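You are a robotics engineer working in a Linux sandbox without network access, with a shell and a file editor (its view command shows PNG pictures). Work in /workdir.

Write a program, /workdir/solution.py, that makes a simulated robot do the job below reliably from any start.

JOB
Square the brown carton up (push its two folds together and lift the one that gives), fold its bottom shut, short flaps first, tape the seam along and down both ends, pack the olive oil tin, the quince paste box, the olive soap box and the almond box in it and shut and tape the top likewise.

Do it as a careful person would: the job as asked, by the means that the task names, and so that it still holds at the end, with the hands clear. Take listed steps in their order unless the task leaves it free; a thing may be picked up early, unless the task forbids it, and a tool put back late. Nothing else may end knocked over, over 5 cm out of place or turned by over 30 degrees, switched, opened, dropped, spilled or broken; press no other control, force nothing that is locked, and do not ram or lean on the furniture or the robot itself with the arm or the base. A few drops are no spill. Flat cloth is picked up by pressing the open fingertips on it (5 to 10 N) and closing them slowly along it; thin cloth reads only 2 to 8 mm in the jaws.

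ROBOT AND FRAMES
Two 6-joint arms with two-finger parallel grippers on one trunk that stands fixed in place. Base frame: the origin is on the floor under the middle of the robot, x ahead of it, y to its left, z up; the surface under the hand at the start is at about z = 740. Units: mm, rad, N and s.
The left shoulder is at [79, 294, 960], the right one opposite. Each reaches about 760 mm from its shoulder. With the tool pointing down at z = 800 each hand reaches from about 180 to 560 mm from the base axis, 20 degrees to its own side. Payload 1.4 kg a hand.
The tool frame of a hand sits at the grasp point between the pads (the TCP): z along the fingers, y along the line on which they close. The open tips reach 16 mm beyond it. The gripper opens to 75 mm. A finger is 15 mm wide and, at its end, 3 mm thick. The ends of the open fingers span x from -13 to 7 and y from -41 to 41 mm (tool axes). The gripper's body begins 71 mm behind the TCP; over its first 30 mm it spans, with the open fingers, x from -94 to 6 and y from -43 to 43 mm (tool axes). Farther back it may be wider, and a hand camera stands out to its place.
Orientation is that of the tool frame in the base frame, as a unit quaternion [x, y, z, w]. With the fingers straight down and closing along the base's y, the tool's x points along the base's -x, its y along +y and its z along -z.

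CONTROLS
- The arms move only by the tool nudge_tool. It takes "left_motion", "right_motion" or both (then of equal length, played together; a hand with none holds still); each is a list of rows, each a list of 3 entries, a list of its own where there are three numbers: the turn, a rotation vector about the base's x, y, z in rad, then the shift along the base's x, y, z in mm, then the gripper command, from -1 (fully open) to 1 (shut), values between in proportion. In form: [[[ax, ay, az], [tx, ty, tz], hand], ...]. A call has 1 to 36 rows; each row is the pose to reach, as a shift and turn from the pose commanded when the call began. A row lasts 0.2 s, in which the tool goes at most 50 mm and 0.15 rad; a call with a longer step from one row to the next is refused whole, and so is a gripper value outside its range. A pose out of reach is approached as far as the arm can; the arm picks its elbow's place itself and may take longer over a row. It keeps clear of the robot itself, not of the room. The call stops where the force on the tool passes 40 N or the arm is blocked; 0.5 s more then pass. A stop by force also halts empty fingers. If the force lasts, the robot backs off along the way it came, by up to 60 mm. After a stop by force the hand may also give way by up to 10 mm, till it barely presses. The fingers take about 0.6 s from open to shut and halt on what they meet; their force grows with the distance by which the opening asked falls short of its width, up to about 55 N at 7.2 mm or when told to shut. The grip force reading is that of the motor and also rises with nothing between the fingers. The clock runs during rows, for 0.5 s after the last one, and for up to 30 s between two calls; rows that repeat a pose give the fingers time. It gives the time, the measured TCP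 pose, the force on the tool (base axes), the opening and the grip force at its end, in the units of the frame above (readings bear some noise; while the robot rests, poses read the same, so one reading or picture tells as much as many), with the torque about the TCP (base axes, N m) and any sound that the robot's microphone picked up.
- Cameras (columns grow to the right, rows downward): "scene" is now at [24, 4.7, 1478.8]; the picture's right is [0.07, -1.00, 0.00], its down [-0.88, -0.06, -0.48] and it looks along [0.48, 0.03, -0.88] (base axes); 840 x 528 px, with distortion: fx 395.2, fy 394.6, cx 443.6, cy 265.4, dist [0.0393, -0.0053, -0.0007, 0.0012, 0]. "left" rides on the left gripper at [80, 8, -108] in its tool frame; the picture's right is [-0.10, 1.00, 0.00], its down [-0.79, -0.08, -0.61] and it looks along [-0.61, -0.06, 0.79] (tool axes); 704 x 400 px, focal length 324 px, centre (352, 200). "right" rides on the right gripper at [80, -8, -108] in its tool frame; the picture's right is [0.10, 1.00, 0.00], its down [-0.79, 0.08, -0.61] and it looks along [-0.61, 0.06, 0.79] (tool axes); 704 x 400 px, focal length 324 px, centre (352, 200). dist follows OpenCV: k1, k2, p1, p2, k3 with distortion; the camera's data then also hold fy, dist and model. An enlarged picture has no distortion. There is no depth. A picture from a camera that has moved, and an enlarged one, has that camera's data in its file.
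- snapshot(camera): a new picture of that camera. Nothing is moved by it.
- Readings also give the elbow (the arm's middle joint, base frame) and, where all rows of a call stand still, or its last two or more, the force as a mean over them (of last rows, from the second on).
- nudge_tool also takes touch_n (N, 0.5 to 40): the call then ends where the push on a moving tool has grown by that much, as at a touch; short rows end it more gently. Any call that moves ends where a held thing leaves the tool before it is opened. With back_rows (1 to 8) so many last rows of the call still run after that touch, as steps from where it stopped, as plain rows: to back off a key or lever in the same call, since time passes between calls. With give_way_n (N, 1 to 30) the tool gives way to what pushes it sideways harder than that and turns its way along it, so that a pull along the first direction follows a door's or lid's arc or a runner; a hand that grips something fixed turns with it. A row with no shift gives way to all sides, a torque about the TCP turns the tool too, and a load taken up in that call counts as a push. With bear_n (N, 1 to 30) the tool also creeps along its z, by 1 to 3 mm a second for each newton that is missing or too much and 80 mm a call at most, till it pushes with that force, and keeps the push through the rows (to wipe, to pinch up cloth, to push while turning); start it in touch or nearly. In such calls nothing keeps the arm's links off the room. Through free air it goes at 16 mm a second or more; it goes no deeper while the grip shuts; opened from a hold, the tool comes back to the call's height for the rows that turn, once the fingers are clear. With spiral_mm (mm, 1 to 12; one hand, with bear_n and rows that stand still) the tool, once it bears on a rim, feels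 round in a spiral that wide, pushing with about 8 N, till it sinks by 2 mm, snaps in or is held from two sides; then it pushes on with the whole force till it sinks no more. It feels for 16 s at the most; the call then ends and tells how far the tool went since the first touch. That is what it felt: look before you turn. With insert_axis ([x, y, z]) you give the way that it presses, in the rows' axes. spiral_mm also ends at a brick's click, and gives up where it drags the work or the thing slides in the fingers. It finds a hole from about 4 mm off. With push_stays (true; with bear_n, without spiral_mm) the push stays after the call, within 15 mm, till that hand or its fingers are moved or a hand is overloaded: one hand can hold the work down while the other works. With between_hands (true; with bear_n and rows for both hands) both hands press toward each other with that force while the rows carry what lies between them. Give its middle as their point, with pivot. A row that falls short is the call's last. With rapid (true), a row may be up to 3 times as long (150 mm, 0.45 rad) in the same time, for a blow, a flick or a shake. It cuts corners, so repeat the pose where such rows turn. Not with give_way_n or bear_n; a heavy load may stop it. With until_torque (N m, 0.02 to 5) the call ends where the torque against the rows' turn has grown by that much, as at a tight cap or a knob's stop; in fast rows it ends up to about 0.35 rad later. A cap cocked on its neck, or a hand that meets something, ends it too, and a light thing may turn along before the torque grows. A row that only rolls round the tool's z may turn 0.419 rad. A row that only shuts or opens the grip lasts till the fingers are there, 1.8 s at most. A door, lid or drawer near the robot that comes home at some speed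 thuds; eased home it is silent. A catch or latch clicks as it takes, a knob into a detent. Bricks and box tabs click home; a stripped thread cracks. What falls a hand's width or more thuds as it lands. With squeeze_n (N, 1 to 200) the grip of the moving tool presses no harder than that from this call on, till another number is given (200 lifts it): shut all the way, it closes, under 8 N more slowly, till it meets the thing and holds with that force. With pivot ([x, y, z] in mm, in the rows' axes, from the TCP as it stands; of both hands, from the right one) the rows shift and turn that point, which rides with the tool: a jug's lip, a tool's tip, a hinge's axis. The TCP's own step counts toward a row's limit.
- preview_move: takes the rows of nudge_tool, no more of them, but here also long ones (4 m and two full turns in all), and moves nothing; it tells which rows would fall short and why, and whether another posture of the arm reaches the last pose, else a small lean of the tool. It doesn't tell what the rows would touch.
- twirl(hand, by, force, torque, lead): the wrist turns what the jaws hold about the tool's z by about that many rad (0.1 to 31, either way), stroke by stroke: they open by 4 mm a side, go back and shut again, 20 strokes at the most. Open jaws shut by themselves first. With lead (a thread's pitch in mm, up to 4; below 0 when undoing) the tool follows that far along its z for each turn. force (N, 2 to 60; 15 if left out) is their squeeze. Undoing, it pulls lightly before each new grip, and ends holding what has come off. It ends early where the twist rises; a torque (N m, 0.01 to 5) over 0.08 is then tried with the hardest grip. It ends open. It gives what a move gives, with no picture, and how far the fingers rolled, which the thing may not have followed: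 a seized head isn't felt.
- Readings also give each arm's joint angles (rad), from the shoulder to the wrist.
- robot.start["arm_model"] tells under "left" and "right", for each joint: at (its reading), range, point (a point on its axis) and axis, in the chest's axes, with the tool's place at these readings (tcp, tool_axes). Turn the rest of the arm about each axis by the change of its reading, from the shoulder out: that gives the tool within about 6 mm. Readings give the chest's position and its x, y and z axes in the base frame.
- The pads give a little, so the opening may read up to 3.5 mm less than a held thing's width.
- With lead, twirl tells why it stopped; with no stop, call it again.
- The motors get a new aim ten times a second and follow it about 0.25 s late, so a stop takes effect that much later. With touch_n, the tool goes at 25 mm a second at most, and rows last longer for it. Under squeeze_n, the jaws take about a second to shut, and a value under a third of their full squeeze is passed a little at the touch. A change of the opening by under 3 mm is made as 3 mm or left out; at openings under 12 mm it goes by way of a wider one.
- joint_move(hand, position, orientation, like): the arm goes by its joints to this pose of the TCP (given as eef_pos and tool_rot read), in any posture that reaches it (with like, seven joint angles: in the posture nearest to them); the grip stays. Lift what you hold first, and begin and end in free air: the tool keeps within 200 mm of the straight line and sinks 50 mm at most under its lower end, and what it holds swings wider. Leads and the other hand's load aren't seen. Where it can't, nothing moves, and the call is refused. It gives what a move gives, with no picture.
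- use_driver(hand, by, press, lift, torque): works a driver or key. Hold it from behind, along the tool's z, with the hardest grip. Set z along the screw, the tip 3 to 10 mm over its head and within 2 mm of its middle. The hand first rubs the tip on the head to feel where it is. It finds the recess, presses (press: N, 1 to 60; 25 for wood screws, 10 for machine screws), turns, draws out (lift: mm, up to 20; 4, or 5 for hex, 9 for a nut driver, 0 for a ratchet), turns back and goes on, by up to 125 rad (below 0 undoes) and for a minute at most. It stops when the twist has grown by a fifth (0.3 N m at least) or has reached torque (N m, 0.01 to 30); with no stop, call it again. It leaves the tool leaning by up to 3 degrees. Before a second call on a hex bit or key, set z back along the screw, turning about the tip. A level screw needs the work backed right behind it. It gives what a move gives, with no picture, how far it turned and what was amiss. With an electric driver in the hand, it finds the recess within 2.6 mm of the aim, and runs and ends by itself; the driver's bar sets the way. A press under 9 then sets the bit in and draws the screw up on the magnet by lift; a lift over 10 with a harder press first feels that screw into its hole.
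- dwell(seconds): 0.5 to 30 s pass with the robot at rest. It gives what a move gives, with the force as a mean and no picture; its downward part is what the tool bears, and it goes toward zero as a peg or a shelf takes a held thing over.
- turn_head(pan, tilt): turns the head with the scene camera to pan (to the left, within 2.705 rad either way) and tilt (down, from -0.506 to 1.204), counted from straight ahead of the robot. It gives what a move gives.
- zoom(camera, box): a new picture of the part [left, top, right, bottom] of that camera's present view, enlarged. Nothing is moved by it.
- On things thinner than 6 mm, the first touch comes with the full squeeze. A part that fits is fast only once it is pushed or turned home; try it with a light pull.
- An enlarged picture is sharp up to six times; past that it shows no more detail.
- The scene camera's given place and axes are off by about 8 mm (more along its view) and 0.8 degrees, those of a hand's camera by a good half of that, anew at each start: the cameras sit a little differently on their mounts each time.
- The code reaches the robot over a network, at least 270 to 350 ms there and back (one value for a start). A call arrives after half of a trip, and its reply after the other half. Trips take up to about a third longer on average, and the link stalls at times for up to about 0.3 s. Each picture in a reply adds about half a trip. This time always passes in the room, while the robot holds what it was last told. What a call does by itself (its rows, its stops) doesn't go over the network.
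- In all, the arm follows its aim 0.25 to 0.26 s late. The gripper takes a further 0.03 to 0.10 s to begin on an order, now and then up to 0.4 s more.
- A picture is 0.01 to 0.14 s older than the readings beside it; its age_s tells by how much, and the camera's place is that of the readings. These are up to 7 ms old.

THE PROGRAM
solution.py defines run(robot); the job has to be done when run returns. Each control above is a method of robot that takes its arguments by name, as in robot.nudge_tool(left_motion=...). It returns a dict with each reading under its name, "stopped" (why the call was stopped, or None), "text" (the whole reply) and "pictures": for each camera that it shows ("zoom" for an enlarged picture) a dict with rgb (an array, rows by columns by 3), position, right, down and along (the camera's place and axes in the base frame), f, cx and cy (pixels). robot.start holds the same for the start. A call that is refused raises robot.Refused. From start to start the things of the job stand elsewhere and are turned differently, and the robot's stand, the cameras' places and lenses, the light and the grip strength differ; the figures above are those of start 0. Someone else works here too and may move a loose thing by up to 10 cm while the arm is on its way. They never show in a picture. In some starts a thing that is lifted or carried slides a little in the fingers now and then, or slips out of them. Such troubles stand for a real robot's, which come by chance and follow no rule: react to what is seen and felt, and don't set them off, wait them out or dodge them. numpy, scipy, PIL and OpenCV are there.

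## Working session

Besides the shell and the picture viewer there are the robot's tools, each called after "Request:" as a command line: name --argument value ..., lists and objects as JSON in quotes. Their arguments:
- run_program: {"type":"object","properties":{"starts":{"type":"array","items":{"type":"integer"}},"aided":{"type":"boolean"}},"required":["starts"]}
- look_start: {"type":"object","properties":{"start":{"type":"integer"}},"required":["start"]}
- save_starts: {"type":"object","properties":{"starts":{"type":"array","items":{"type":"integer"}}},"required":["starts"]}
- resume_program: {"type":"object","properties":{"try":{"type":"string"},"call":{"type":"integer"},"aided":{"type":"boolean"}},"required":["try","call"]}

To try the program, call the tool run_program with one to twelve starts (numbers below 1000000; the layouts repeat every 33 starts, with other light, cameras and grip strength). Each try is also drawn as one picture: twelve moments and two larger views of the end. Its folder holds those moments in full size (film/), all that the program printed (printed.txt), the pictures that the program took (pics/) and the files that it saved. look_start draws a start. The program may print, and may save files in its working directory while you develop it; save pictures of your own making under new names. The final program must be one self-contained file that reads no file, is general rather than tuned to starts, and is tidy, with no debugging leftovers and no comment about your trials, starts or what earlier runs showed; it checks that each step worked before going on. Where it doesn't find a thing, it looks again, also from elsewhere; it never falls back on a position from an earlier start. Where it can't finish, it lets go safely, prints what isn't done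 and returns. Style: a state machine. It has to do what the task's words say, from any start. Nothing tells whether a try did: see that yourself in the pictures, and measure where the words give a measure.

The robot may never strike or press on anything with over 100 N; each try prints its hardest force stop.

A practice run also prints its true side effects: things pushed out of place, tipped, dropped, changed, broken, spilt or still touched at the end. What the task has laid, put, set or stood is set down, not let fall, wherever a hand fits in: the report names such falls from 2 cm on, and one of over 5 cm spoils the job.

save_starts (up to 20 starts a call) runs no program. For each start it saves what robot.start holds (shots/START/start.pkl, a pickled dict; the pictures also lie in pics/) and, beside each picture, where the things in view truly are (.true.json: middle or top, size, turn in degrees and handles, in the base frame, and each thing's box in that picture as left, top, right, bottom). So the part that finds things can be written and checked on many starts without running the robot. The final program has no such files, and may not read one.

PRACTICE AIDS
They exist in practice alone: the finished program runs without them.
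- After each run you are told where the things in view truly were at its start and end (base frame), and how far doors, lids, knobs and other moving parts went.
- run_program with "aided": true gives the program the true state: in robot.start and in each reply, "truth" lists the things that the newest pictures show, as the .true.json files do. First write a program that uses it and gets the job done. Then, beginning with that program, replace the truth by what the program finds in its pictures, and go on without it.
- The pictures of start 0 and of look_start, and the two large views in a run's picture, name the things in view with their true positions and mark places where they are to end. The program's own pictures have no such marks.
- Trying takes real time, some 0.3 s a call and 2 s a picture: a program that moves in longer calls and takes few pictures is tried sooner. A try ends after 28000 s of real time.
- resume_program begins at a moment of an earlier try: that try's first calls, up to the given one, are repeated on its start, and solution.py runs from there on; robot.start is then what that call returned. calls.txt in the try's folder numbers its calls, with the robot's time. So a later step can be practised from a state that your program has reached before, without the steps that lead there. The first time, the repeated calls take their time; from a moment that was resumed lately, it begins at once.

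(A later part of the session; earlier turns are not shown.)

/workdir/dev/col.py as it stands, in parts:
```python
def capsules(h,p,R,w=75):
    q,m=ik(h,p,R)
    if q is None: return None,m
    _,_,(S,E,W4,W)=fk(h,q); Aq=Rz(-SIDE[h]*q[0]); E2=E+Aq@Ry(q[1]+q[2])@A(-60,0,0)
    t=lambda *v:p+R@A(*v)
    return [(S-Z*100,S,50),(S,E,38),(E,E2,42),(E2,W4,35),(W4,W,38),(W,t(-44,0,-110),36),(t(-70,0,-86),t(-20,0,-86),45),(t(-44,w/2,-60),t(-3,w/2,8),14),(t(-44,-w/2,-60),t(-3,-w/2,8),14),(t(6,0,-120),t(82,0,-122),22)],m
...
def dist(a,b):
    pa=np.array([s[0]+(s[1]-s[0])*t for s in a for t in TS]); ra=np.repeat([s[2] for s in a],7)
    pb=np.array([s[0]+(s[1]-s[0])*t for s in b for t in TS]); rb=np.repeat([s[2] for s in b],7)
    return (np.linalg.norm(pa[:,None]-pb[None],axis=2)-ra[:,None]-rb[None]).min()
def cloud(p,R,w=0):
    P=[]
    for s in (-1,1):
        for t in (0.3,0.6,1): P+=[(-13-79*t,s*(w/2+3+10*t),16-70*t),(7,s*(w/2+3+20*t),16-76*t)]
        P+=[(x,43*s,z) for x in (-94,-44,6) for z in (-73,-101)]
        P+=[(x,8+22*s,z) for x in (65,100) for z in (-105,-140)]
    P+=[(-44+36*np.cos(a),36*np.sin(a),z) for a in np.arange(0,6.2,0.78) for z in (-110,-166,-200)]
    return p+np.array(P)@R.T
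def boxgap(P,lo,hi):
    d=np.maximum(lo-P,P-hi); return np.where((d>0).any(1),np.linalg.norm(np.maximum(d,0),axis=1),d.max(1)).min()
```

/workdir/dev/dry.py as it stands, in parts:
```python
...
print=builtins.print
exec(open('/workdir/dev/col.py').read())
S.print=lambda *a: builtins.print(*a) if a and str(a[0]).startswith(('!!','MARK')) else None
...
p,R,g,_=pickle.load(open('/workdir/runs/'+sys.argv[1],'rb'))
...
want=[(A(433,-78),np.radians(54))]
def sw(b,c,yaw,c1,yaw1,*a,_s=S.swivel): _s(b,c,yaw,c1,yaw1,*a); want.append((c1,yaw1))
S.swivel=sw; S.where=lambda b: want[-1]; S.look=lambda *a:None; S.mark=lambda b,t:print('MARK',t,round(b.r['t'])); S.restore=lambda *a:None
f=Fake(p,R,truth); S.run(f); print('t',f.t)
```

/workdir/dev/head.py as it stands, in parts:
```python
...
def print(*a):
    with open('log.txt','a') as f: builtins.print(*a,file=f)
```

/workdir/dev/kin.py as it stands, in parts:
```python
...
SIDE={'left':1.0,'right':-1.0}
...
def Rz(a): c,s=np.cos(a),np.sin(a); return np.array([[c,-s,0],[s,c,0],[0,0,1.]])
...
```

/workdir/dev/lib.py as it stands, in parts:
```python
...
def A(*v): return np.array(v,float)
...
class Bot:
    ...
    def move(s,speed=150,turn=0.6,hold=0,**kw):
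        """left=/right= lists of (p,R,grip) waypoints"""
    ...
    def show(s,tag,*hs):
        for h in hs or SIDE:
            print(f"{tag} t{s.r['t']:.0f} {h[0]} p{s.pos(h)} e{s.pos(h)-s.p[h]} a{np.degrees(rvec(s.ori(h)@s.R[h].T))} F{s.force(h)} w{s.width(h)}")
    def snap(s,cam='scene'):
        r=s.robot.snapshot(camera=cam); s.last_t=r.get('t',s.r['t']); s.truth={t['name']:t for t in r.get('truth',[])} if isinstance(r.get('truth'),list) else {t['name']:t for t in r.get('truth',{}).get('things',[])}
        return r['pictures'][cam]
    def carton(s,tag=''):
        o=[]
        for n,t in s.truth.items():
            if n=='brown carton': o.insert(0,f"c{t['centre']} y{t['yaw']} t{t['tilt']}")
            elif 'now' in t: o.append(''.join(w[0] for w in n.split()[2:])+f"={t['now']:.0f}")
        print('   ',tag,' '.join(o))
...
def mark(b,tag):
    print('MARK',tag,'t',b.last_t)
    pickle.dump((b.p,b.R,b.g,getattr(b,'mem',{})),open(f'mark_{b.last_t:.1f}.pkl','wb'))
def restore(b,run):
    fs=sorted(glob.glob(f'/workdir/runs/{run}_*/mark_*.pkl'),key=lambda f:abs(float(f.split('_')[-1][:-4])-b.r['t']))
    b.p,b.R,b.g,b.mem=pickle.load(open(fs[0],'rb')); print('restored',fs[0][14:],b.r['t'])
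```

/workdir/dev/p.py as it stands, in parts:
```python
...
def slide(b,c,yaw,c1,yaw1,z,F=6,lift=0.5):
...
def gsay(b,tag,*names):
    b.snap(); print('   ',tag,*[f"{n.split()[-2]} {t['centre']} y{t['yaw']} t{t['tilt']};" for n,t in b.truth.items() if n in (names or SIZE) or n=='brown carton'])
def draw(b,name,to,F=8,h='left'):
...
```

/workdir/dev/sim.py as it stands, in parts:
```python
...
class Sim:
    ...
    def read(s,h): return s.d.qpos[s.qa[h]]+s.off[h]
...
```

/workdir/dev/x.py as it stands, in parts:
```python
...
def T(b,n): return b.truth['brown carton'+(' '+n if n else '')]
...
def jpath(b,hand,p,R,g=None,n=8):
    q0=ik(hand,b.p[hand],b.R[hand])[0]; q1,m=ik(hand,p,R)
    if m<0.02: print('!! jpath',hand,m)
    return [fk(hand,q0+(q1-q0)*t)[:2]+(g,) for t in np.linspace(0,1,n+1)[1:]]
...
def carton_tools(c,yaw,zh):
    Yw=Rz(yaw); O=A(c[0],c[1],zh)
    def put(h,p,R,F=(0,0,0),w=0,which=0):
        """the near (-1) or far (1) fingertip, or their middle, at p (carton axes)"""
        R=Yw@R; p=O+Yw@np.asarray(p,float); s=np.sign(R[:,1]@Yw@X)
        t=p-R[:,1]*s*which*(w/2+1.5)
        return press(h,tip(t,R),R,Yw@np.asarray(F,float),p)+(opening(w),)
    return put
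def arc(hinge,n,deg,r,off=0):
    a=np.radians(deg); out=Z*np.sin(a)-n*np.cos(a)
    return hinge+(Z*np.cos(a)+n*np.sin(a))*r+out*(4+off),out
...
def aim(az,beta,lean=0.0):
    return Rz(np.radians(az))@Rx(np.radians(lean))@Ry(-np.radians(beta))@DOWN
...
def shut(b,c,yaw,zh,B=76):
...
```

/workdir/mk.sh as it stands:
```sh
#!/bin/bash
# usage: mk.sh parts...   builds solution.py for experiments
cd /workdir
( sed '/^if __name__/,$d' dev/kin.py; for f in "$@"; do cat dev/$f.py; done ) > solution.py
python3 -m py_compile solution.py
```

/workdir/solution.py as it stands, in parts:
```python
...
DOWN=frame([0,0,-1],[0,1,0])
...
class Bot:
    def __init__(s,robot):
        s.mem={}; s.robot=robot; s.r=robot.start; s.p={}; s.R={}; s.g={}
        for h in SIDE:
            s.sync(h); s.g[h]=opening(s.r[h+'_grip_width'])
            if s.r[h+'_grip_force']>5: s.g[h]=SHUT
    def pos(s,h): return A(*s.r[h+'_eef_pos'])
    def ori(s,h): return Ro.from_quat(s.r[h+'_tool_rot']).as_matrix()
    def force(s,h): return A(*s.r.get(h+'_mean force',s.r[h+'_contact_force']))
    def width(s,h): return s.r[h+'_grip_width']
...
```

```bash
cd /workdir; ./lg 90 | grep -v "^shut\|^up\|look\|^high" | sed 's/brown //'; ./cm 15 5 200 80 560 330 1.05
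```

```text
/workdir/runs/078_start24
restored 076_start24/mark_372.9.pkl 373.2
    start [516.0, 29.0, 792.0] y-92.0 t90; oil [346.0, 324.0, 759.0] y-56.0 t0; paste [453.0, 250.0, 756.0] y-12.0 t0; soap [601.0, 222.0, 755.0] y41.0 t0; almond [595.0, 291.0, 759.0] y-165.0 t0;
at t392 l p[344.6 325.5 775.5] e[3.1 1.5 5.5] a[-0.3 -0.1  0.1] F[0.3 0.  1.2] w74.9
[344.9 325.6 775.9]
    up [516.0, 29.0, 792.0] y-92.0 t90; oil [341.0, 324.0, 815.0] y-56.0 t2;
in t406 l p[440.2  20.8 878.1] e[ 1.3  2.2 -3.8] a[-0.1  1.2 -0. ] F[-3.3  3.2 -2.3] w54.8
    in [516.0, 29.0, 792.0] y-92.0 t90; oil [440.0, 28.0, 853.0] y-92.0 t4;
side t408 l p[470.6   6.6 837. ] e[-4.6  0.5 -5.1] a[-0.1  2.2 -0. ] F[ 1.4 -1.3 -1.4] w54.8
    side [516.0, 29.0, 792.0] y-92.0 t90; oil [474.0, 12.0, 809.0] y-93.0 t10;
down t412 l p[471.9   4.  797.1] e[-1.3 -2.2 18. ] a[-0.7  1.3 -0.1] F[ 1.9 -2.   6.7] w54.8
[476.5   8.3 790.4]
    down [516.0, 29.0, 792.0] y-92.0 t90; oil [476.0, 10.0, 771.0] y-93.0 t11;
open t414 l p[472.5   5.7 793.1] e[ 0.  -2.7  5.7] a[-0.7  0.9 -0.2] F[ 1.1 -1.5  0.3] w64.0
    open [521.0, 29.0, 792.0] y-92.0 t90; oil [477.0, 10.0, 766.0] y-93.0 t0;
    out [521.0, 29.0, 792.0] y-92.0 t90; oil [476.0, 10.0, 766.0] y-93.0 t0; paste [453.0, 250.0, 756.0] y-12.0 t0; soap [601.0, 222.0, 755.0] y41.0 t0; almond [595.0, 291.0, 759.0] y-165.0 t0;
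MARK olive oil tin t 419.6
at t433 l p[450.8 250.6 770.7] e[3.2 0.8 8.1] a[-0.6 -0.8 -0.1] F[-0.4  0.5  2. ] w74.9
[451.1 250.4 769.9]
    up [521.0, 29.0, 792.0] y-92.0 t90; paste [450.0, 251.0, 808.0] y-12.0 t2;
in t448 l p[445.1  21.  876.2] e[1.2 2.4 0.3] a[-0.1  0.9  0.2] F[ 1.1 -0.8 -0.7] w54.8
    in [521.0, 29.0, 792.0] y-92.0 t90; paste [445.0, 24.0, 861.0] y-92.0 t1;
side t451 l p[408.7   9.3 833.6] e[4.2 0.8 1.6] a[-0.   0.  -0.2] F[-1.6  1.8 -1.2] w54.5
    side [521.0, 29.0, 792.0] y-92.0 t90; paste [408.0, 12.0, 820.0] y-91.0 t14;
  >> ['the left forearm leant on something, up to 6 N']
down t454 l p[415.    4.7 794.3] e[ 8.5 -3.8 25.3] a[-1.2 -1.5  0.3] F[ 2.2 -2.   4.6] w54.5
[405.7  10.9 784.4]
    down [521.0, 29.0, 792.0] y-92.0 t90; paste [413.0, 7.0, 783.0] y-91.0 t13;
  >> ['the left forearm leant on something, up to 5 N']
open t456 l p[414.9   6.  795. ] e[ 5.2 -4.8 13.6] a[-1.4 -1.3  0.3] F[-4.   2.4  1.2] w64.4
    open [521.0, 29.0, 792.0] y-92.0 t90; paste [409.0, 8.0, 762.0] y-90.0 t3;
!! reach left -0.01 [451.4 233.5 950.9]
    out [521.0, 29.0, 792.0] y-92.0 t90; oil [481.0, 10.0, 766.0] y-94.0 t0; paste [409.0, 8.0, 762.0] y-90.0 t3; soap [601.0, 222.0, 755.0] y41.0 t0; almond [595.0, 291.0, 759.0] y-165.0 t0;
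MARK quince paste box t 462.1
above t473 l p[596.2 224.8 809.1] e[ 2.8  1.7 10.1] a[-0.6 -0.9 -0.3] F[-0.6  0.5  0.8] w0.0
on t475 l p[584.8 225.9 788.9] e[28.  -2.5 44.1] a[-1.4 -6.7 -0.2] F[-2.   0.5  9.3] w0.0
drawn t479 l p[426.7 258.3 788.3] e[ 64.8 -10.7  33.6] a[ -2.8 -13.9  -0.6] F[ 5.3 -0.6  8.9] w0.0
    drawn [521.0, 29.0, 792.0] y-92.0 t90; soap [447.0, 249.0, 755.0] y36.0 t0;
at t496 l p[444.6 248.  766.3] e[2.9 1.  6.3] a[-0.1 -0.9  0.1] F[-0.7 -0.5  0.3] w74.9
[445.5 247.9 767.9]
    up [521.0, 29.0, 792.0] y-92.0 t90; soap [442.0, 251.0, 809.0] y36.0 t2;
in t512 l p[445.9  19.8 877.8] e[2.  1.2 3.9] a[-0.4  0.4 -0.1] F[ 3.1 -2.2  0. ] w51.8
    in [521.0, 29.0, 792.0] y-92.0 t90; soap [446.0, 25.0, 863.0] y-92.0 t3;
side t515 l p[476.9   6.9 828.7] e[-2.6 -0.2 -2.7] a[-0.2  1.6  0.2] F[ 5.  -3.8 -1.5] w51.8
    side [521.0, 29.0, 792.0] y-92.0 t90; soap [478.0, 11.0, 811.0] y-93.0 t12;
down t517 l p[477.6   5.6 820.9] e[ 0.1 -1.6 19.5] a[-0.9  0.6  0.1] F[ 2.2 -2.   7.4] w51.8
[481.5   8.3 820.4]
    down [521.0, 29.0, 792.0] y-92.0 t90; soap [479.0, 9.0, 805.0] y-93.0 t12;
open t519 l p[477.5   6.2 821.1] e[ 0.  -2.2  3.7] a[-0.9  0.6  0.1] F[ 1.  -1.6  0.3] w60.7
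    open [522.0, 29.0, 792.0] y-92.0 t90; soap [482.0, 9.0, 800.0] y-92.0 t0;
    out [522.0, 29.0, 792.0] y-92.0 t90; oil [483.0, 10.0, 766.0] y-94.0 t0; soap [478.0, 11.0, 800.0] y-91.0 t0; almond [587.0, 307.0, 759.0] y-172.0 t0;
MARK olive soap box t 524.6
above t535 l p[582.4 308.7 816.9] e[3.1 1.8 9.9] a[-0.6 -0.9  0. ] F[-0.5  0.6  0.7] w0.0
on t537 l p[570.9 308.5 796.2] e[27.9  2.1 41.1] a[-0.6 -6.8  0.1] F[-2.3 -0.2 10. ] w0.0
drawn t542 l p[426.6 261.6 795.8] e[63.   0.2 32.8] a[ -1.  -13.2   0.6] F[3.6 1.8 9.1] w0.0
    drawn [522.0, 29.0, 792.0] y-92.0 t90; almond [446.0, 259.0, 759.0] y-179.0 t0;
at t558 l p[444.3 259.3 776. ] e[3.9 0.8 7.8] a[-0.4 -0.9  0. ] F[-0.2  0.3  1.1] w74.9
[444.1 259.  775.9]
    up [522.0, 29.0, 792.0] y-92.0 t90; almond [443.0, 260.0, 814.0] y-179.0 t2;
in t574 l p[447.   19.7 888.8] e[2.1 1.1 6.9] a[-0.6  0.2 -0.2] F[2.  0.1 0.4] w53.1
    in [522.0, 29.0, 792.0] y-92.0 t90; almond [447.0, 23.0, 871.0] y88.0 t2;
side t576 l p[406.1  12.5 828.3] e[ 1.5  2.7 -3.1] a[0.4 0.6 0.1] F[ 1.2 -0.3 -2.2] w52.8
    side [522.0, 29.0, 792.0] y-92.0 t90; almond [404.0, 16.0, 813.0] y89.0 t17;
down t579 l p[407.3  11.2 818.4] e[ 0.7  1.4 18. ] a[-0.2  0.1  0.2] F[-3.3  2.5  4.1] w52.8
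[406.7  10.9 822.4]
    down [522.0, 29.0, 792.0] y-92.0 t90; almond [405.0, 14.0, 804.0] y89.0 t17;
open t581 l p[411.5  10.5 825. ] e[ 0.8 -0.3  5.6] a[-0.2  0.3  0.3] F[-5.4  3.1 -0.3] w63.0
    open [522.0, 29.0, 792.0] y-92.0 t90; almond [403.0, 16.0, 797.0] y89.0 t3;
!! reach left -0.1 [452.4 233.5 956.9]
  >> ['left hand out of reach, approached as far as the arm can: row 2 (row 2: joint 4 at its end (1 is at the shoulder); short by 15.0 mm and 0.0 rad)']
    out [522.0, 29.0, 792.0] y-92.0 t90; oil [483.0, 10.0, 766.0] y-94.0 t0; soap [478.0, 11.0, 800.0] y-91.0 t0; almond [403.0, 16.0, 797.0] y89.0 t3;
MARK almond box t 582.5
```

View /workdir/m.png

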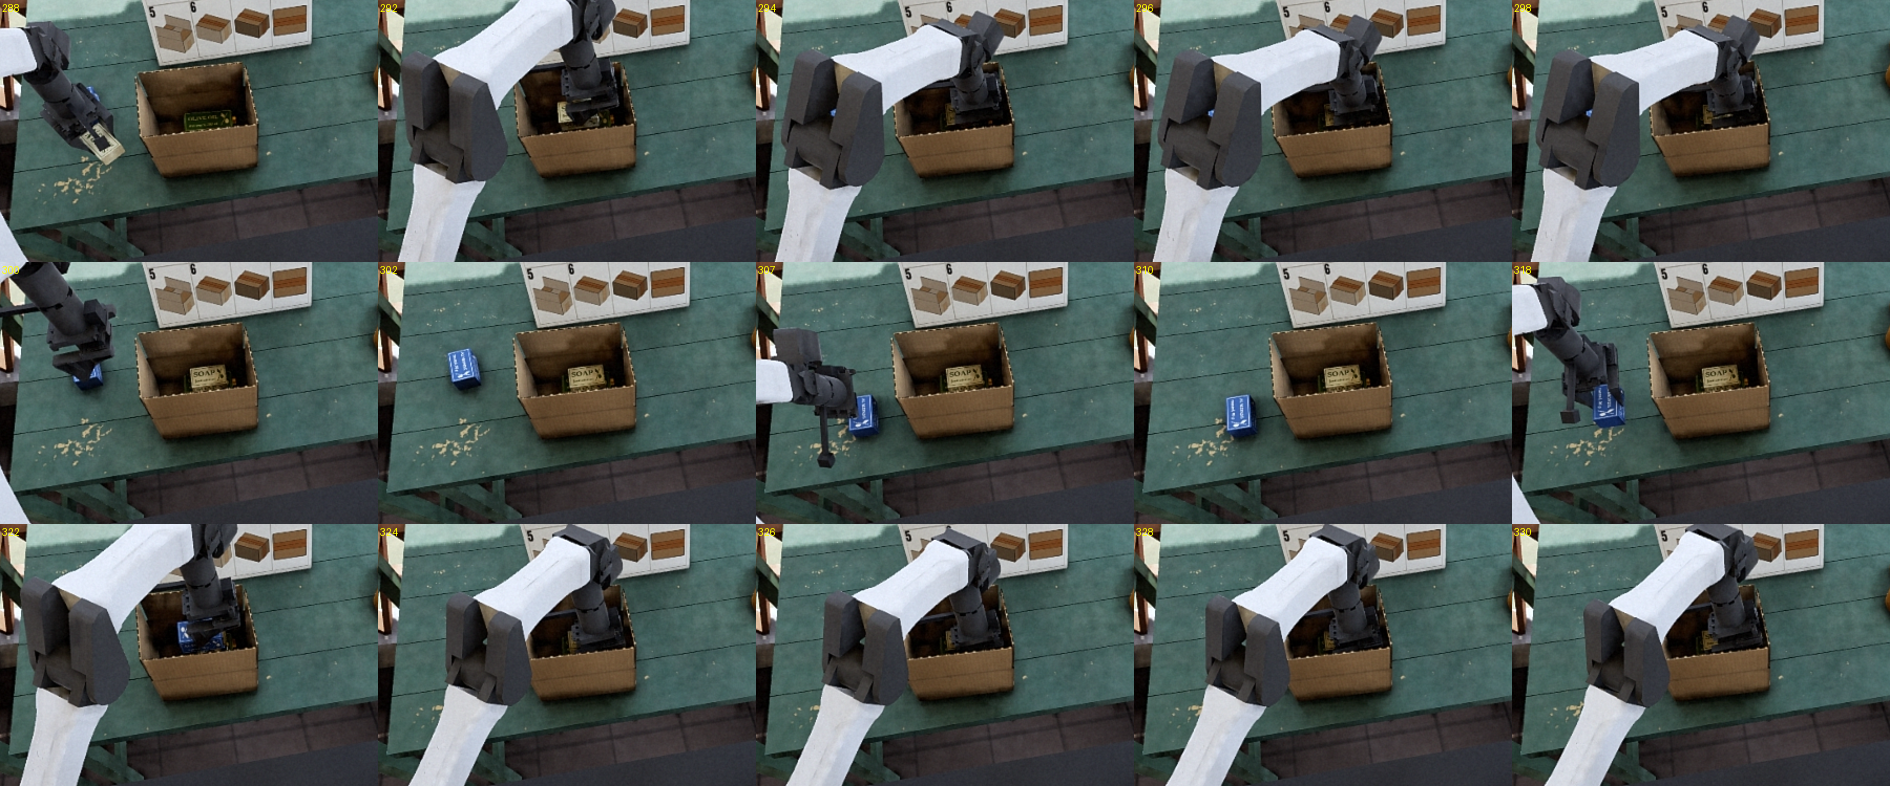

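```bash
cd /workdir; ls runs/078_start24/pics/*.png | awk -F/ '{printf $NF" "}'; python3 - <<'P'
from PIL import Image
import glob
fs=sorted(glob.glob('/workdir/runs/078_start24/pics/*_scene.png'))
sel=[f for f in fs if 262<=int(f[-13:-10])<=272]
M=Image.new('RGB',(600*3,560))
for i,f in enumerate(sel[:3]): M.paste(Image.open(f).crop((290,60,530,284)).resize((600,560),Image.BICUBIC),(600*i,0))
M.save('m.png'); print(sel)
P
```

```text
224_scene.png 226_scene.png 228_scene.png 232_left.png 236_scene.png 240_scene.png 242_scene.png 244_scene.png 246_scene.png 248_scene.png 250_scene.png 254_left.png 258_scene.png 262_scene.png 264_scene.png 266_scene.png 268_scene.png 270_scene.png 272_scene.png 277_scene.png 280_scene.png 284_left.png 288_scene.png 292_scene.png 294_scene.png 296_scene.png 298_scene.png 300_scene.png 302_scene.png 307_scene.png 310_scene.png 314_left.png 318_scene.png 322_scene.png 324_scene.png 326_scene.png 328_scene.png 330_scene.png ['/workdir/runs/078_start24/pics/262_scene.png', '/workdir/runs/078_start24/pics/264_scene.png', '/workdir/runs/078_start24/pics/266_scene.png', '/workdir/runs/078_start24/pics/268_scene.png', '/workdir/runs/078_start24/pics/270_scene.png', '/workdir/runs/078_start24/pics/272_scene.png']
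```

View /workdir/m.png

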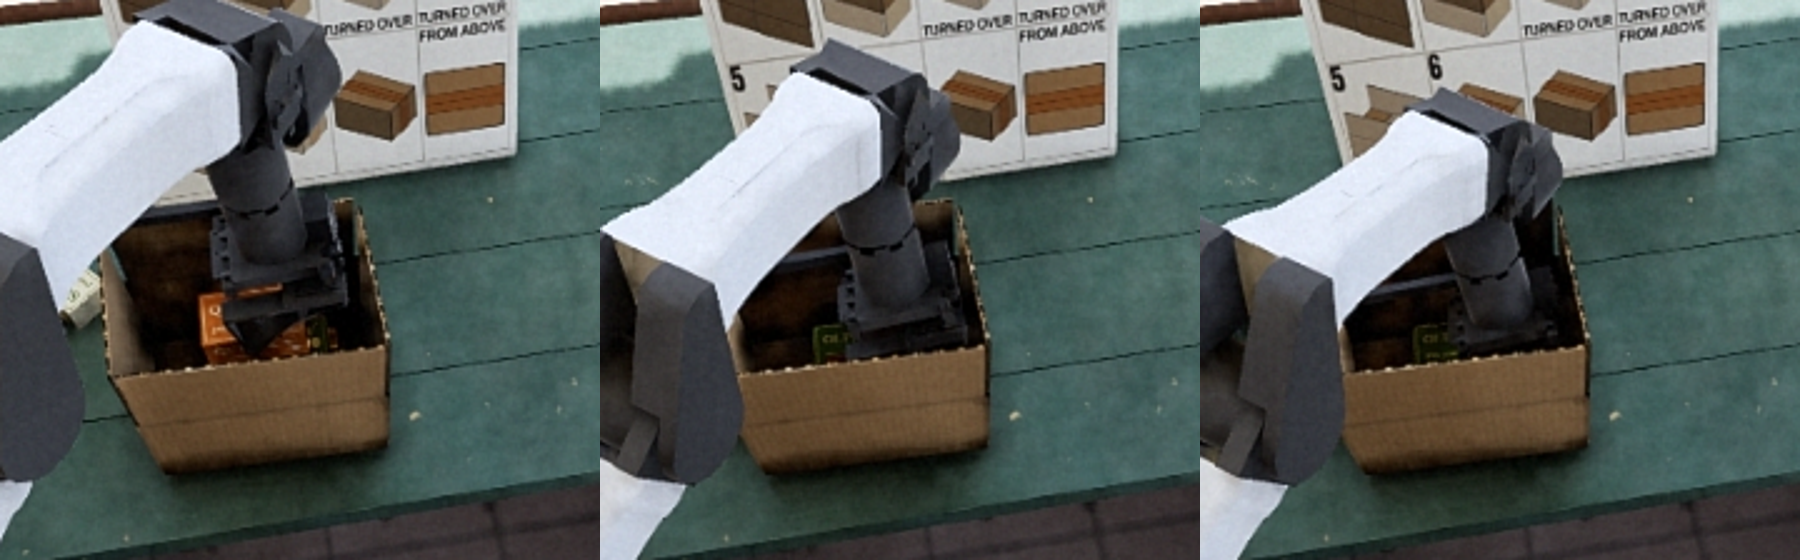

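```bash
cd /workdir; cat >> dev/p.py <<'P'
def shorts(b,c,yaw,zh,over=(152,152)):
    put=carton_tools(c,yaw,zh); I=np.interp; top=dict(zip(SIDE,over))
    def pose(h,deg,F=0,off=0,r=None):
        deg=min(deg,top[h]); n=-Y*SIDE[h]; p,out=arc(-n*112-Z*3.5,n,deg,r or I(deg,[90,150],[56,46]),off)
        az=-90 if h=='left' else I(deg,[0,90],[55,65])
        return put(h,p,aim(az,I(deg,[0,45,90,150],[52,43,32,18])),-out*F)
    b.move(**{h:jpath(b,h,*pose(h,0,0,30)) for h in SIDE},hold=1)
    b.move(**{h:[pose(h,d,I(min(d,top[h]),[0,15,50,90,150],[0,6,5,4,6])) for d in np.linspace(0,max(over),12)] for h in SIDE},speed=80,hold=15); b.snap(); b.carton('over'); b.show('over')
    b.move(**{h:[pose(h,d) for d in np.linspace(max(over),90,4)]+[pose(h,70,0,70,30)] for h in SIDE},speed=100,hold=1); b.snap(); b.carton('free')
def where(b):
    if 'brown carton' in b.truth:
        t=T(b,''); a=np.radians(t['yaw']+90); b.mem['now']=(A(*t['centre'])-Rz(a)@X*76.7)[:2],a
    return b.mem['now']
P
cat > dev/e2.py <<'P'
def run(robot):
    b=Bot(robot); restore(b,'078'); b.snap(); c,yaw=where(b); zh=843
    shorts(b,c,yaw,zh,(152,108)); mark(b,'shorts'); c,yaw=where(b)
    shut(b,c,yaw,zh); mark(b,'shut'); c,yaw=where(b)
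    b.move(right=[(b.p['right']+A(0,-120,60),)],left=[(b.p['left']+A(0,50,30),)])
    slide(b,c,yaw,A(428,-72),np.radians(53),815); mark(b,'slid')
P
./mk.sh head lib x g p e2; sed -i 's/^want=.*/want=[(A(445,28),np.radians(-2))]/; s/^def sw(b,c,yaw,c1,yaw1,\*a,_s=S.swivel)/def sw(b,c,yaw,c1,yaw1,*a,_s=S.slide)/; s/^S.swivel=sw/S.slide=sw/' dev/dry.py; python3 dev/dry.py 078_start24/mark_582.5.pkl; tail -1 runs/078_start24/calls.txt
```

```text
shorts 632 dist 19 base 145 low 100 {'left': 0.53, 'right': 0.85}
shorts 633 dist 3 base 175 low 109 {'left': 0.46, 'right': 0.98}
MARK shorts 15
!! jpath left -0.07952396263829264
!! reach left -0.08 [527.7 190.7 880.9]
shut 379 dist 146 base 188 low 69 {'left': -0.08, 'right': 0.8}
shut 380 dist 147 base 185 low 69 {'left': 0.05, 'right': 0.8}
shut 383 dist 143 base 177 low 26 {'left': 0.1, 'right': 0.82}
shut 384 dist 67 base 23 low 26 {'left': 0.12, 'right': 0.66}
shut 386 dist 41 base 29 low 10 {'left': 0.07, 'right': 0.61}
shut 387 dist 44 base 44 low 30 {'left': 0.08, 'right': 0.84}
shut 388 dist 44 base 44 low 69 {'left': 0.22, 'right': 0.86}
!! reach left -0.09 [500.3 186.7 869.3]
shut 388 dist 79 base 38 low 69 {'left': -0.09, 'right': 0.9}
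shut 389 dist 80 base 44 low 69 {'left': -0.09, 'right': 0.74}
MARK shut 50
!! reach left -0.8 [500.3 236.7 899.3]
run 642 dist 145 base 76 low 75 {'left': -0.8, 'right': 0.75}
!! reach left -0.7 [448.2 200.5 883.1]
slide 558 dist 240 base 106 low 92 {'left': -0.7, 'right': 0.65}
MARK slid 68
t 68.2
284 582.9 s snapshot
```

```bash
cd /workdir; cat > dev/sweep.py <<'P'
"""margins of a routine over carton poses (perfect fake robot)"""
import sys,os,numpy as np,builtins
sys.path.insert(0,'/workdir'); os.chdir('/tmp')
from scipy.spatial.transform import Rotation as Ro
import solution as S
from solution import *
print=builtins.print
exec(open('/workdir/dev/col.py').read())
S.print=lambda *a:None; S.look=lambda *a:None; S.mark=lambda *a:None
class Fake:
    class Refused(Exception): pass
    def __init__(s,p,R):
        s.p=dict(p); s.R=dict(R); s.start=s.reply(); s.w={'left':(9,0),'right':(9,0),'dist':(999,0),'base':(999,0),'low':(999,0)}; s.skip=1
    def reply(s):
        r={'t':0,'stopped':None,'text':'','truth':[],'pictures':{c:None for c in('scene','left','right')}}
        for h in s.p: r.update({h+'_eef_pos':s.p[h],h+'_tool_rot':Ro.from_matrix(s.R[h]).as_quat(),h+'_grip_width':20,h+'_grip_force':0,h+'_contact_force':[0,0,0],h+'_torque':[0,0,0]})
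        return r
    def snapshot(s,**k): return s.reply()
    def nudge_tool(s,**k):
        p0,R0=dict(s.p),dict(s.R); n=max(len(k.get(h+'_motion',[])) for h in s.p); ln=sys._getframe(2).f_lineno
        def rec(k,v): s.w[k]=min(s.w[k],(v,ln))
        for i in sorted(set(range(n-1,-1,-3))):
            for h in s.p:
                if h+'_motion' in k: w=k[h+'_motion'][i]; s.p[h]=p0[h]+w[1]; s.R[h]=Ro.from_rotvec(w[0]).as_matrix()@R0[h]
            if s.skip and i<n-1: continue
            cs={h:capsules(h,s.p[h],s.R[h],30) for h in s.p}
            for h in s.p:
                rec(h,cs[h][1]); P=cloud(s.p[h],s.R[h],30); rec('base',boxgap(P,A(-200,-450,800),A(170,450,860))); rec('low',P[np.linalg.norm(P-s.p[h],axis=1)>60,2].min()-740)
            if all(c[0] for c in cs.values()): rec('dist',dist(cs['left'][0],cs['right'][0]))
        s.skip=0
        return s.reply()
def trial(f):
    r=Fake({'left':A(300,300,950),'right':A(300,-300,950)},{h:DOWN for h in SIDE}); b=Bot(r)
    try: f(b)
    except Exception as e: return 'X'
    w=r.w; return f"L{w['left'][0]:.2f} R{w['right'][0]:.2f} d{w['dist'][0]:.0f} b{w['base'][0]:.0f} z{w['low'][0]:.0f}"
P
python3 - <<'P'
exec(open('/workdir/dev/sweep.py').read())
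print('old',trial(lambda b:shorts(b,A(470,-80),np.radians(7),916.5)),'|',trial(lambda b:shut(b,A(470,-80),np.radians(7),916.5)))
for x in (450,480):
  for y in (-90,-50,-10):
    for a in (-5,5,15):
      c=A(x,y);yaw=np.radians(a)
      print(x,y,a,trial(lambda b:shorts(b,c,yaw,843,(152,108))),'|',trial(lambda b:shut(b,c,yaw,843)),'|',trial(lambda b:shut(b,c,yaw,916.5)))
P
```

```text
old L0.32 R0.39 d12 b234 z168 | L0.31 R0.41 d44 b82 z68
450 -90 -5 L0.50 R0.80 d12 b136 z95 | L0.20 R0.63 d47 b29 z-6 | L0.22 R0.65 d43 b79 z70
450 -90 5 L0.61 R0.73 d12 b179 z93 | L0.07 R0.59 d48 b22 z-4 | L0.29 R0.47 d44 b69 z69
450 -90 15 L0.68 R0.55 d12 b188 z91 | L0.01 R0.39 d48 b19 z0 | L0.25 R0.12 d44 b64 z72
450 -50 -5 L0.48 R0.78 d12 b136 z97 | L0.16 R0.64 d46 b29 z-1 | L0.14 R0.60 d42 b80 z76
450 -50 5 L0.67 R0.79 d12 b180 z95 | L0.02 R0.61 d47 b22 z-0 | L0.25 R0.61 d44 b69 z73
450 -50 15 L0.74 R0.62 d12 b188 z93 | L-0.11 R0.55 d47 b19 z4 | L0.15 R0.27 d44 b64 z76
450 -10 -5 L0.44 R0.78 d12 b136 z99 | L-0.04 R0.61 d43 b29 z5 | X
450 -10 5 L0.66 R0.85 d12 b180 z97 | L-0.02 R0.65 d47 b22 z4 | L0.22 R0.65 d43 b69 z77
450 -10 15 L0.74 R0.67 d12 b188 z95 | L-0.17 R0.59 d47 b19 z6 | L0.11 R0.42 d43 b64 z78
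480 -90 -5 L0.37 R0.84 d12 b164 z95 | L0.22 R0.65 d47 b45 z-10 | L0.21 R0.65 d43 b101 z65
480 -90 5 L0.50 R0.69 d12 b208 z93 | L0.17 R0.59 d47 b41 z-8 | L0.30 R0.42 d44 b91 z65
480 -90 15 L0.59 R0.48 d12 b217 z90 | L0.06 R0.31 d47 b39 z-3 | L0.33 R0.03 d44 b85 z69
480 -50 -5 L0.37 R0.90 d12 b164 z97 | L0.11 R0.69 d46 b45 z-5 | X
480 -50 5 L0.58 R0.74 d12 b209 z94 | L0.12 R0.61 d47 b41 z-4 | L0.25 R0.57 d43 b92 z69
480 -50 15 L0.66 R0.54 d12 b217 z92 | L-0.01 R0.46 d47 b39 z-1 | L0.23 R0.18 d43 b86 z72
480 -10 -5 L0.34 R0.90 d12 b164 z99 | X | X
480 -10 5 L0.59 R0.79 d12 b209 z96 | L0.09 R0.65 d46 b41 z-0 | L0.22 R0.65 d42 b91 z73
480 -10 15 L0.71 R0.59 d12 b217 z94 | L-0.05 R0.59 d47 b39 z2 | L0.20 R0.32 d43 b87 z74
```

```bash
cd /workdir; cat > dev/e2.py <<'P'
def run(robot):
    b=Bot(robot); restore(b,'078'); b.snap(); c,yaw=where(b); zh=843
    slide(b,c,yaw,A(474,-80),np.radians(4),800,8); mark(b,'slid');  c,yaw=where(b); gsay(b,'slid')
    shorts(b,c,yaw,zh,(152,108)); mark(b,'shorts'); c,yaw=where(b); gsay(b,'shorts')
    shut(b,c,yaw,zh); mark(b,'shut'); c,yaw=where(b)
    b.move(right=[(b.p['right']+A(0,-120,60),)])
    slide(b,c,yaw,A(425,-72),np.radians(54),810,8); mark(b,'slid')
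P
./mk.sh head lib x g p e2;  python3 dev/dry.py 078_start24/mark_582.5.pkl
```

```text
MARK slid 15
shorts 632 dist 18 base 198 low 93 {'left': 0.54, 'right': 0.77}
shorts 633 dist 3 base 222 low 102 {'left': 0.57, 'right': 0.73}
MARK shorts 28
shut 383 dist 148 base 186 low 8 {'left': 0.17, 'right': 0.62}
shut 384 dist 80 base 39 low 8 {'left': 0.19, 'right': 0.6}
shut 386 dist 57 base 41 low -6 {'left': 0.19, 'right': 0.82}
shut 387 dist 48 base 61 low 13 {'left': 0.15, 'right': 1.01}
shut 388 dist 47 base 61 low 69 {'left': 0.56, 'right': 1.01}
MARK shut 64
MARK slid 81
t 81.3
```

Request:
resume_program --try "078_start24" --call 284 --aided true

```text
start 24: the program crashed; ended at 605 s after 10 calls; force stops 0; side effects: produce carton left top is still touched; picture: runs/079_start24/film.png
truly, at the start (base frame, mm): brown carton middle [476.0, -173.0, 742.0], turned -91.0 degrees; olive oil tin middle [433.0, 90.0, 759.0], turned -55.0 degrees; brown carton inside top [431.0, -172.0, 818.0], turned -91.0 degrees; quince paste box middle [453.0, 250.0, 756.0], turned -12.0 degrees; olive soap box middle [578.0, 66.0, 755.0], turned 79.0 degrees; almond box middle [581.0, 227.0, 759.0], turned -165.0 degrees; brown carton left bottom flap middle [391.0, -136.0, 748.0], turned to 0.0 degrees (shut 90.0, open 0.0); brown carton front bottom flap middle [387.0, -171.0, 742.0], turned to 0.0 degrees (shut 90.0, open 0.0); brown carton left wall middle [476.0, -137.0, 748.0], turned to 2.0 degrees (shut 90.0, open 0.0); brown carton back bottom flap middle [385.0, -321.0, 751.0], turned to 0.0 degrees (shut 90.0, open 0.0); brown carton back wall middle [474.0, -322.0, 751.0], turned to 178.0 degrees (shut 90.0, open 0.0); brown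 carton left top flap middle [561.0, -138.0, 748.0], turned to 0.0 degrees (shut 90.0, open 0.0); brown carton front top flap middle [565.0, -174.0, 742.0], turned to 0.0 degrees (shut 90.0, open 0.0); brown carton back top flap middle [563.0, -323.0, 751.0], turned to 0.0 degrees (shut 90.0, open 0.0); green tape gun middle [520.0, -512.0, 769.0], turned 15.0 degrees
truly, at the end (base frame, mm): brown carton middle [541.0, 438.0, 792.0], turned -54.0 degrees; olive soap box middle [536.0, 398.0, 800.0], turned -54.0 degrees; brown carton back top flap middle [420.0, 343.0, 881.0], turned to -1.4 degrees (shut 90.0, open 0.0); brown carton back wall middle [421.0, 343.0, 792.0], turned to 92.6 degrees (shut 90.0, open 0.0); brown carton right top flap middle [546.0, 300.0, 877.0], turned to 1.4 degrees (shut 90.0, open 0.0); brown carton right wall middle [546.0, 300.0, 792.0], turned to 87.4 degrees (shut 90.0, open 0.0); brown carton back bottom flap middle [452.0, 365.0, 742.0], turned to 90.1 degrees (shut 90.0, open 0.0); brown carton front top flap middle [542.0, 438.0, 881.0], turned to -1.4 degrees (shut 90.0, open 0.0); brown carton front bottom flap middle [510.0, 416.0, 742.0], turned to 90.1 degrees (shut 90.0, open 0.0); brown carton left top flap middle [413.0, 485.0, 877.0], turned to -6.5 degrees (shut 90.0, open 0.0); brown carton left bottom flap middle [439.0, 451.0, 746.0], turned to 89.8 degrees (shut 90.0, open 0.0); brown carton left wall middle [416.0, 481.0, 792.0], turned to 87.4 degrees (shut 90.0, open 0.0); leaflet middle [803.0, -86.0, 873.0], turned -89.0 degrees; green tape gun middle [523.0, -508.0, 769.0], turned 26.0 degrees
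truly, parts that move: brown carton left bottom flap turns from 90 (shut) to 0 (open) degrees: 0 at the start, 0 to 92.3 on the way, 89.8 at the end; brown carton front bottom flap turns from 90 (shut) to 0 (open) degrees: 0 at the start, 0 to 90.3 on the way, 90.1 at the end; brown carton left wall turns from 90 (shut) to 0 (open) degrees: 2 at the start, 2 to 87.4 on the way, 87.4 at the end; brown carton back bottom flap turns from 90 (shut) to 0 (open) degrees: 0 at the start, 0 to 90.3 on the way, 90.1 at the end; brown carton back wall turns from 90 (shut) to 0 (open) degrees: 178 at the start, 92.6 to 178 on the way, 92.6 at the end; brown carton left top flap turns from 90 (shut) to 0 (open) degrees: 0 at the start, -7.3 to 0 on the way, -6.5 at the end; brown carton front top flap turns from 90 (shut) to 0 (open) degrees: 0 at the start, -4 to 1.2 on the way, -1.4 at the end; brown carton back top flap turns from 90 (shut) to 0 (open) degrees: 0 at the start, -1.4 to 1.2 on the way, -1.4 at the end
Traceback (most recent call last):
  File "solution.py", line 641, in run
    shorts(b,c,yaw,zh,(152,108)); mark(b,'shorts'); c,yaw=where(b); gsay(b,'shorts')
    ~~~~~~^^^^^^^^^^^^^^^^^^^^^^
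  File "solution.py", line 631, in shorts
    b.move(**{h:jpath(b,h,*pose(h,0,0,30)) for h in SIDE},hold=1)
                           ~~~~^^^^^^^^^^
  File "solution.py", line 630, in pose
    return put(h,p,aim(az,I(deg,[0,45,90,150],[52,43,32,18])),-out*F)
  File "solution.py", line 304, in put
    return press(h,tip(t,R),R,Yw@np.asarray(F,float),p)+(opening(w),)
           ~~~~~^^^^^^^^^^^^^^^^^^^^^^^^^^^^^^^^^^^^^^^
  File "solution.py", line 176, in press
    assert q is not None,(hand,p,R)
           ^^^^^^^^^^^^^
AssertionError: ('right', array([565. , 262.2, 905.4]), array([[ 0. , -1. , -0. ],
       [-0.6, -0. ,  0.8],
       [-0.8,  0. , -0.6]]))
```

```bash
cd /workdir; ./lg 90 | sed 's/brown //; s/ rbf=[0-9]*//; s/ lbf=[0-9]*//; s/ fbf=[0-9]*//; s/ bbf=[0-9]*//'; ./cm 15 5 250 70 610 320 1.05
```

```text
/workdir/runs/079_start24
restored 078_start24/mark_582.5.pkl 583.8
  >> ['the left forearm leant on something, up to 6 N']
beside t590 l p[460.5 -79.8 799.1] e[   9.6 -252.3   -6. ] a[-15.2   1.3 -14.9] F[-8.7 13.7 29.3] w0.0
beside t590 r p[ 447.6 -121.   814.5] e[ 18.  -17.4  11.7] a[-0.9 -2.6 -3.8] F[ 0.1 -5.5  2.1] w0.0
!! reach left -0.25 [431.3 384.3 824.3]
  >> ['the left forearm leant on something, up to 32 N', 'hardest press of base, trunk or arm so far: 32 N', 'stopped in row 25 (left hand): the arm was blocked (forearm on something outside); the commanded pos']
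clamp t596 l p[535.4 133.7 808.3] e[0. 0. 0.] a[0. 0. 0.] F[-3.3 -0.7  2.3] w0.0
clamp t596 r p[415.2 -61.8 808.6] e[0. 0. 0.] a[0. 0. 0.] F[-1.3 -1.5  0.5] w0.0
    clamp c[598.0, 190.0, 792.0] y-84.0 t90 rw=87 rtf=2 bw=93 ftf=-4 btf=-0 lw=87 ltf=-7
!! reach left -0.19 [451.8 266.7 836.5]
  >> ['left hand out of reach, approached as far as the arm can: row 15 (row 15: joint 6 at its end (1 is at the shoulder); short by 13.0 mm and 0.017 rad)', 'the left forearm leant on something, up to 11 N', 'hardest pr
    slid c[585.0, 353.0, 792.0] y-58.0 t90 btf=-1 bw=93 rtf=1 rw=87 ftf=-2 ltf=-6 lw=87
slid t600 l p[498.9 275.1 838.1] e[47.1  8.4  1.6] a[  2.1 -13.4 -10.1] F[ 0.2 -5.6  3.5] w0.0
slid t600 r p[413.6 -63.1 810.8] e[-24.9  94.2  10.2] a[-1.5 -3.  -7.7] F[-1.7  0.1  1.3] w0.0
  >> ['the left forearm leant on something, up to 14 N', 'hardest press of base, trunk or arm so far: 32 N']
    free c[541.0, 438.0, 792.0] y-54.0 t90 btf=-1 bw=93 rtf=1 rw=87 ftf=-1 ltf=-6 lw=87
MARK slid t 603.8
    slid [541.0, 438.0, 792.0] y-54.0 t90; oil [524.0, 401.0, 766.0] y-55.0 t0; soap [536.0, 398.0, 800.0] y-54.0 t0;
```

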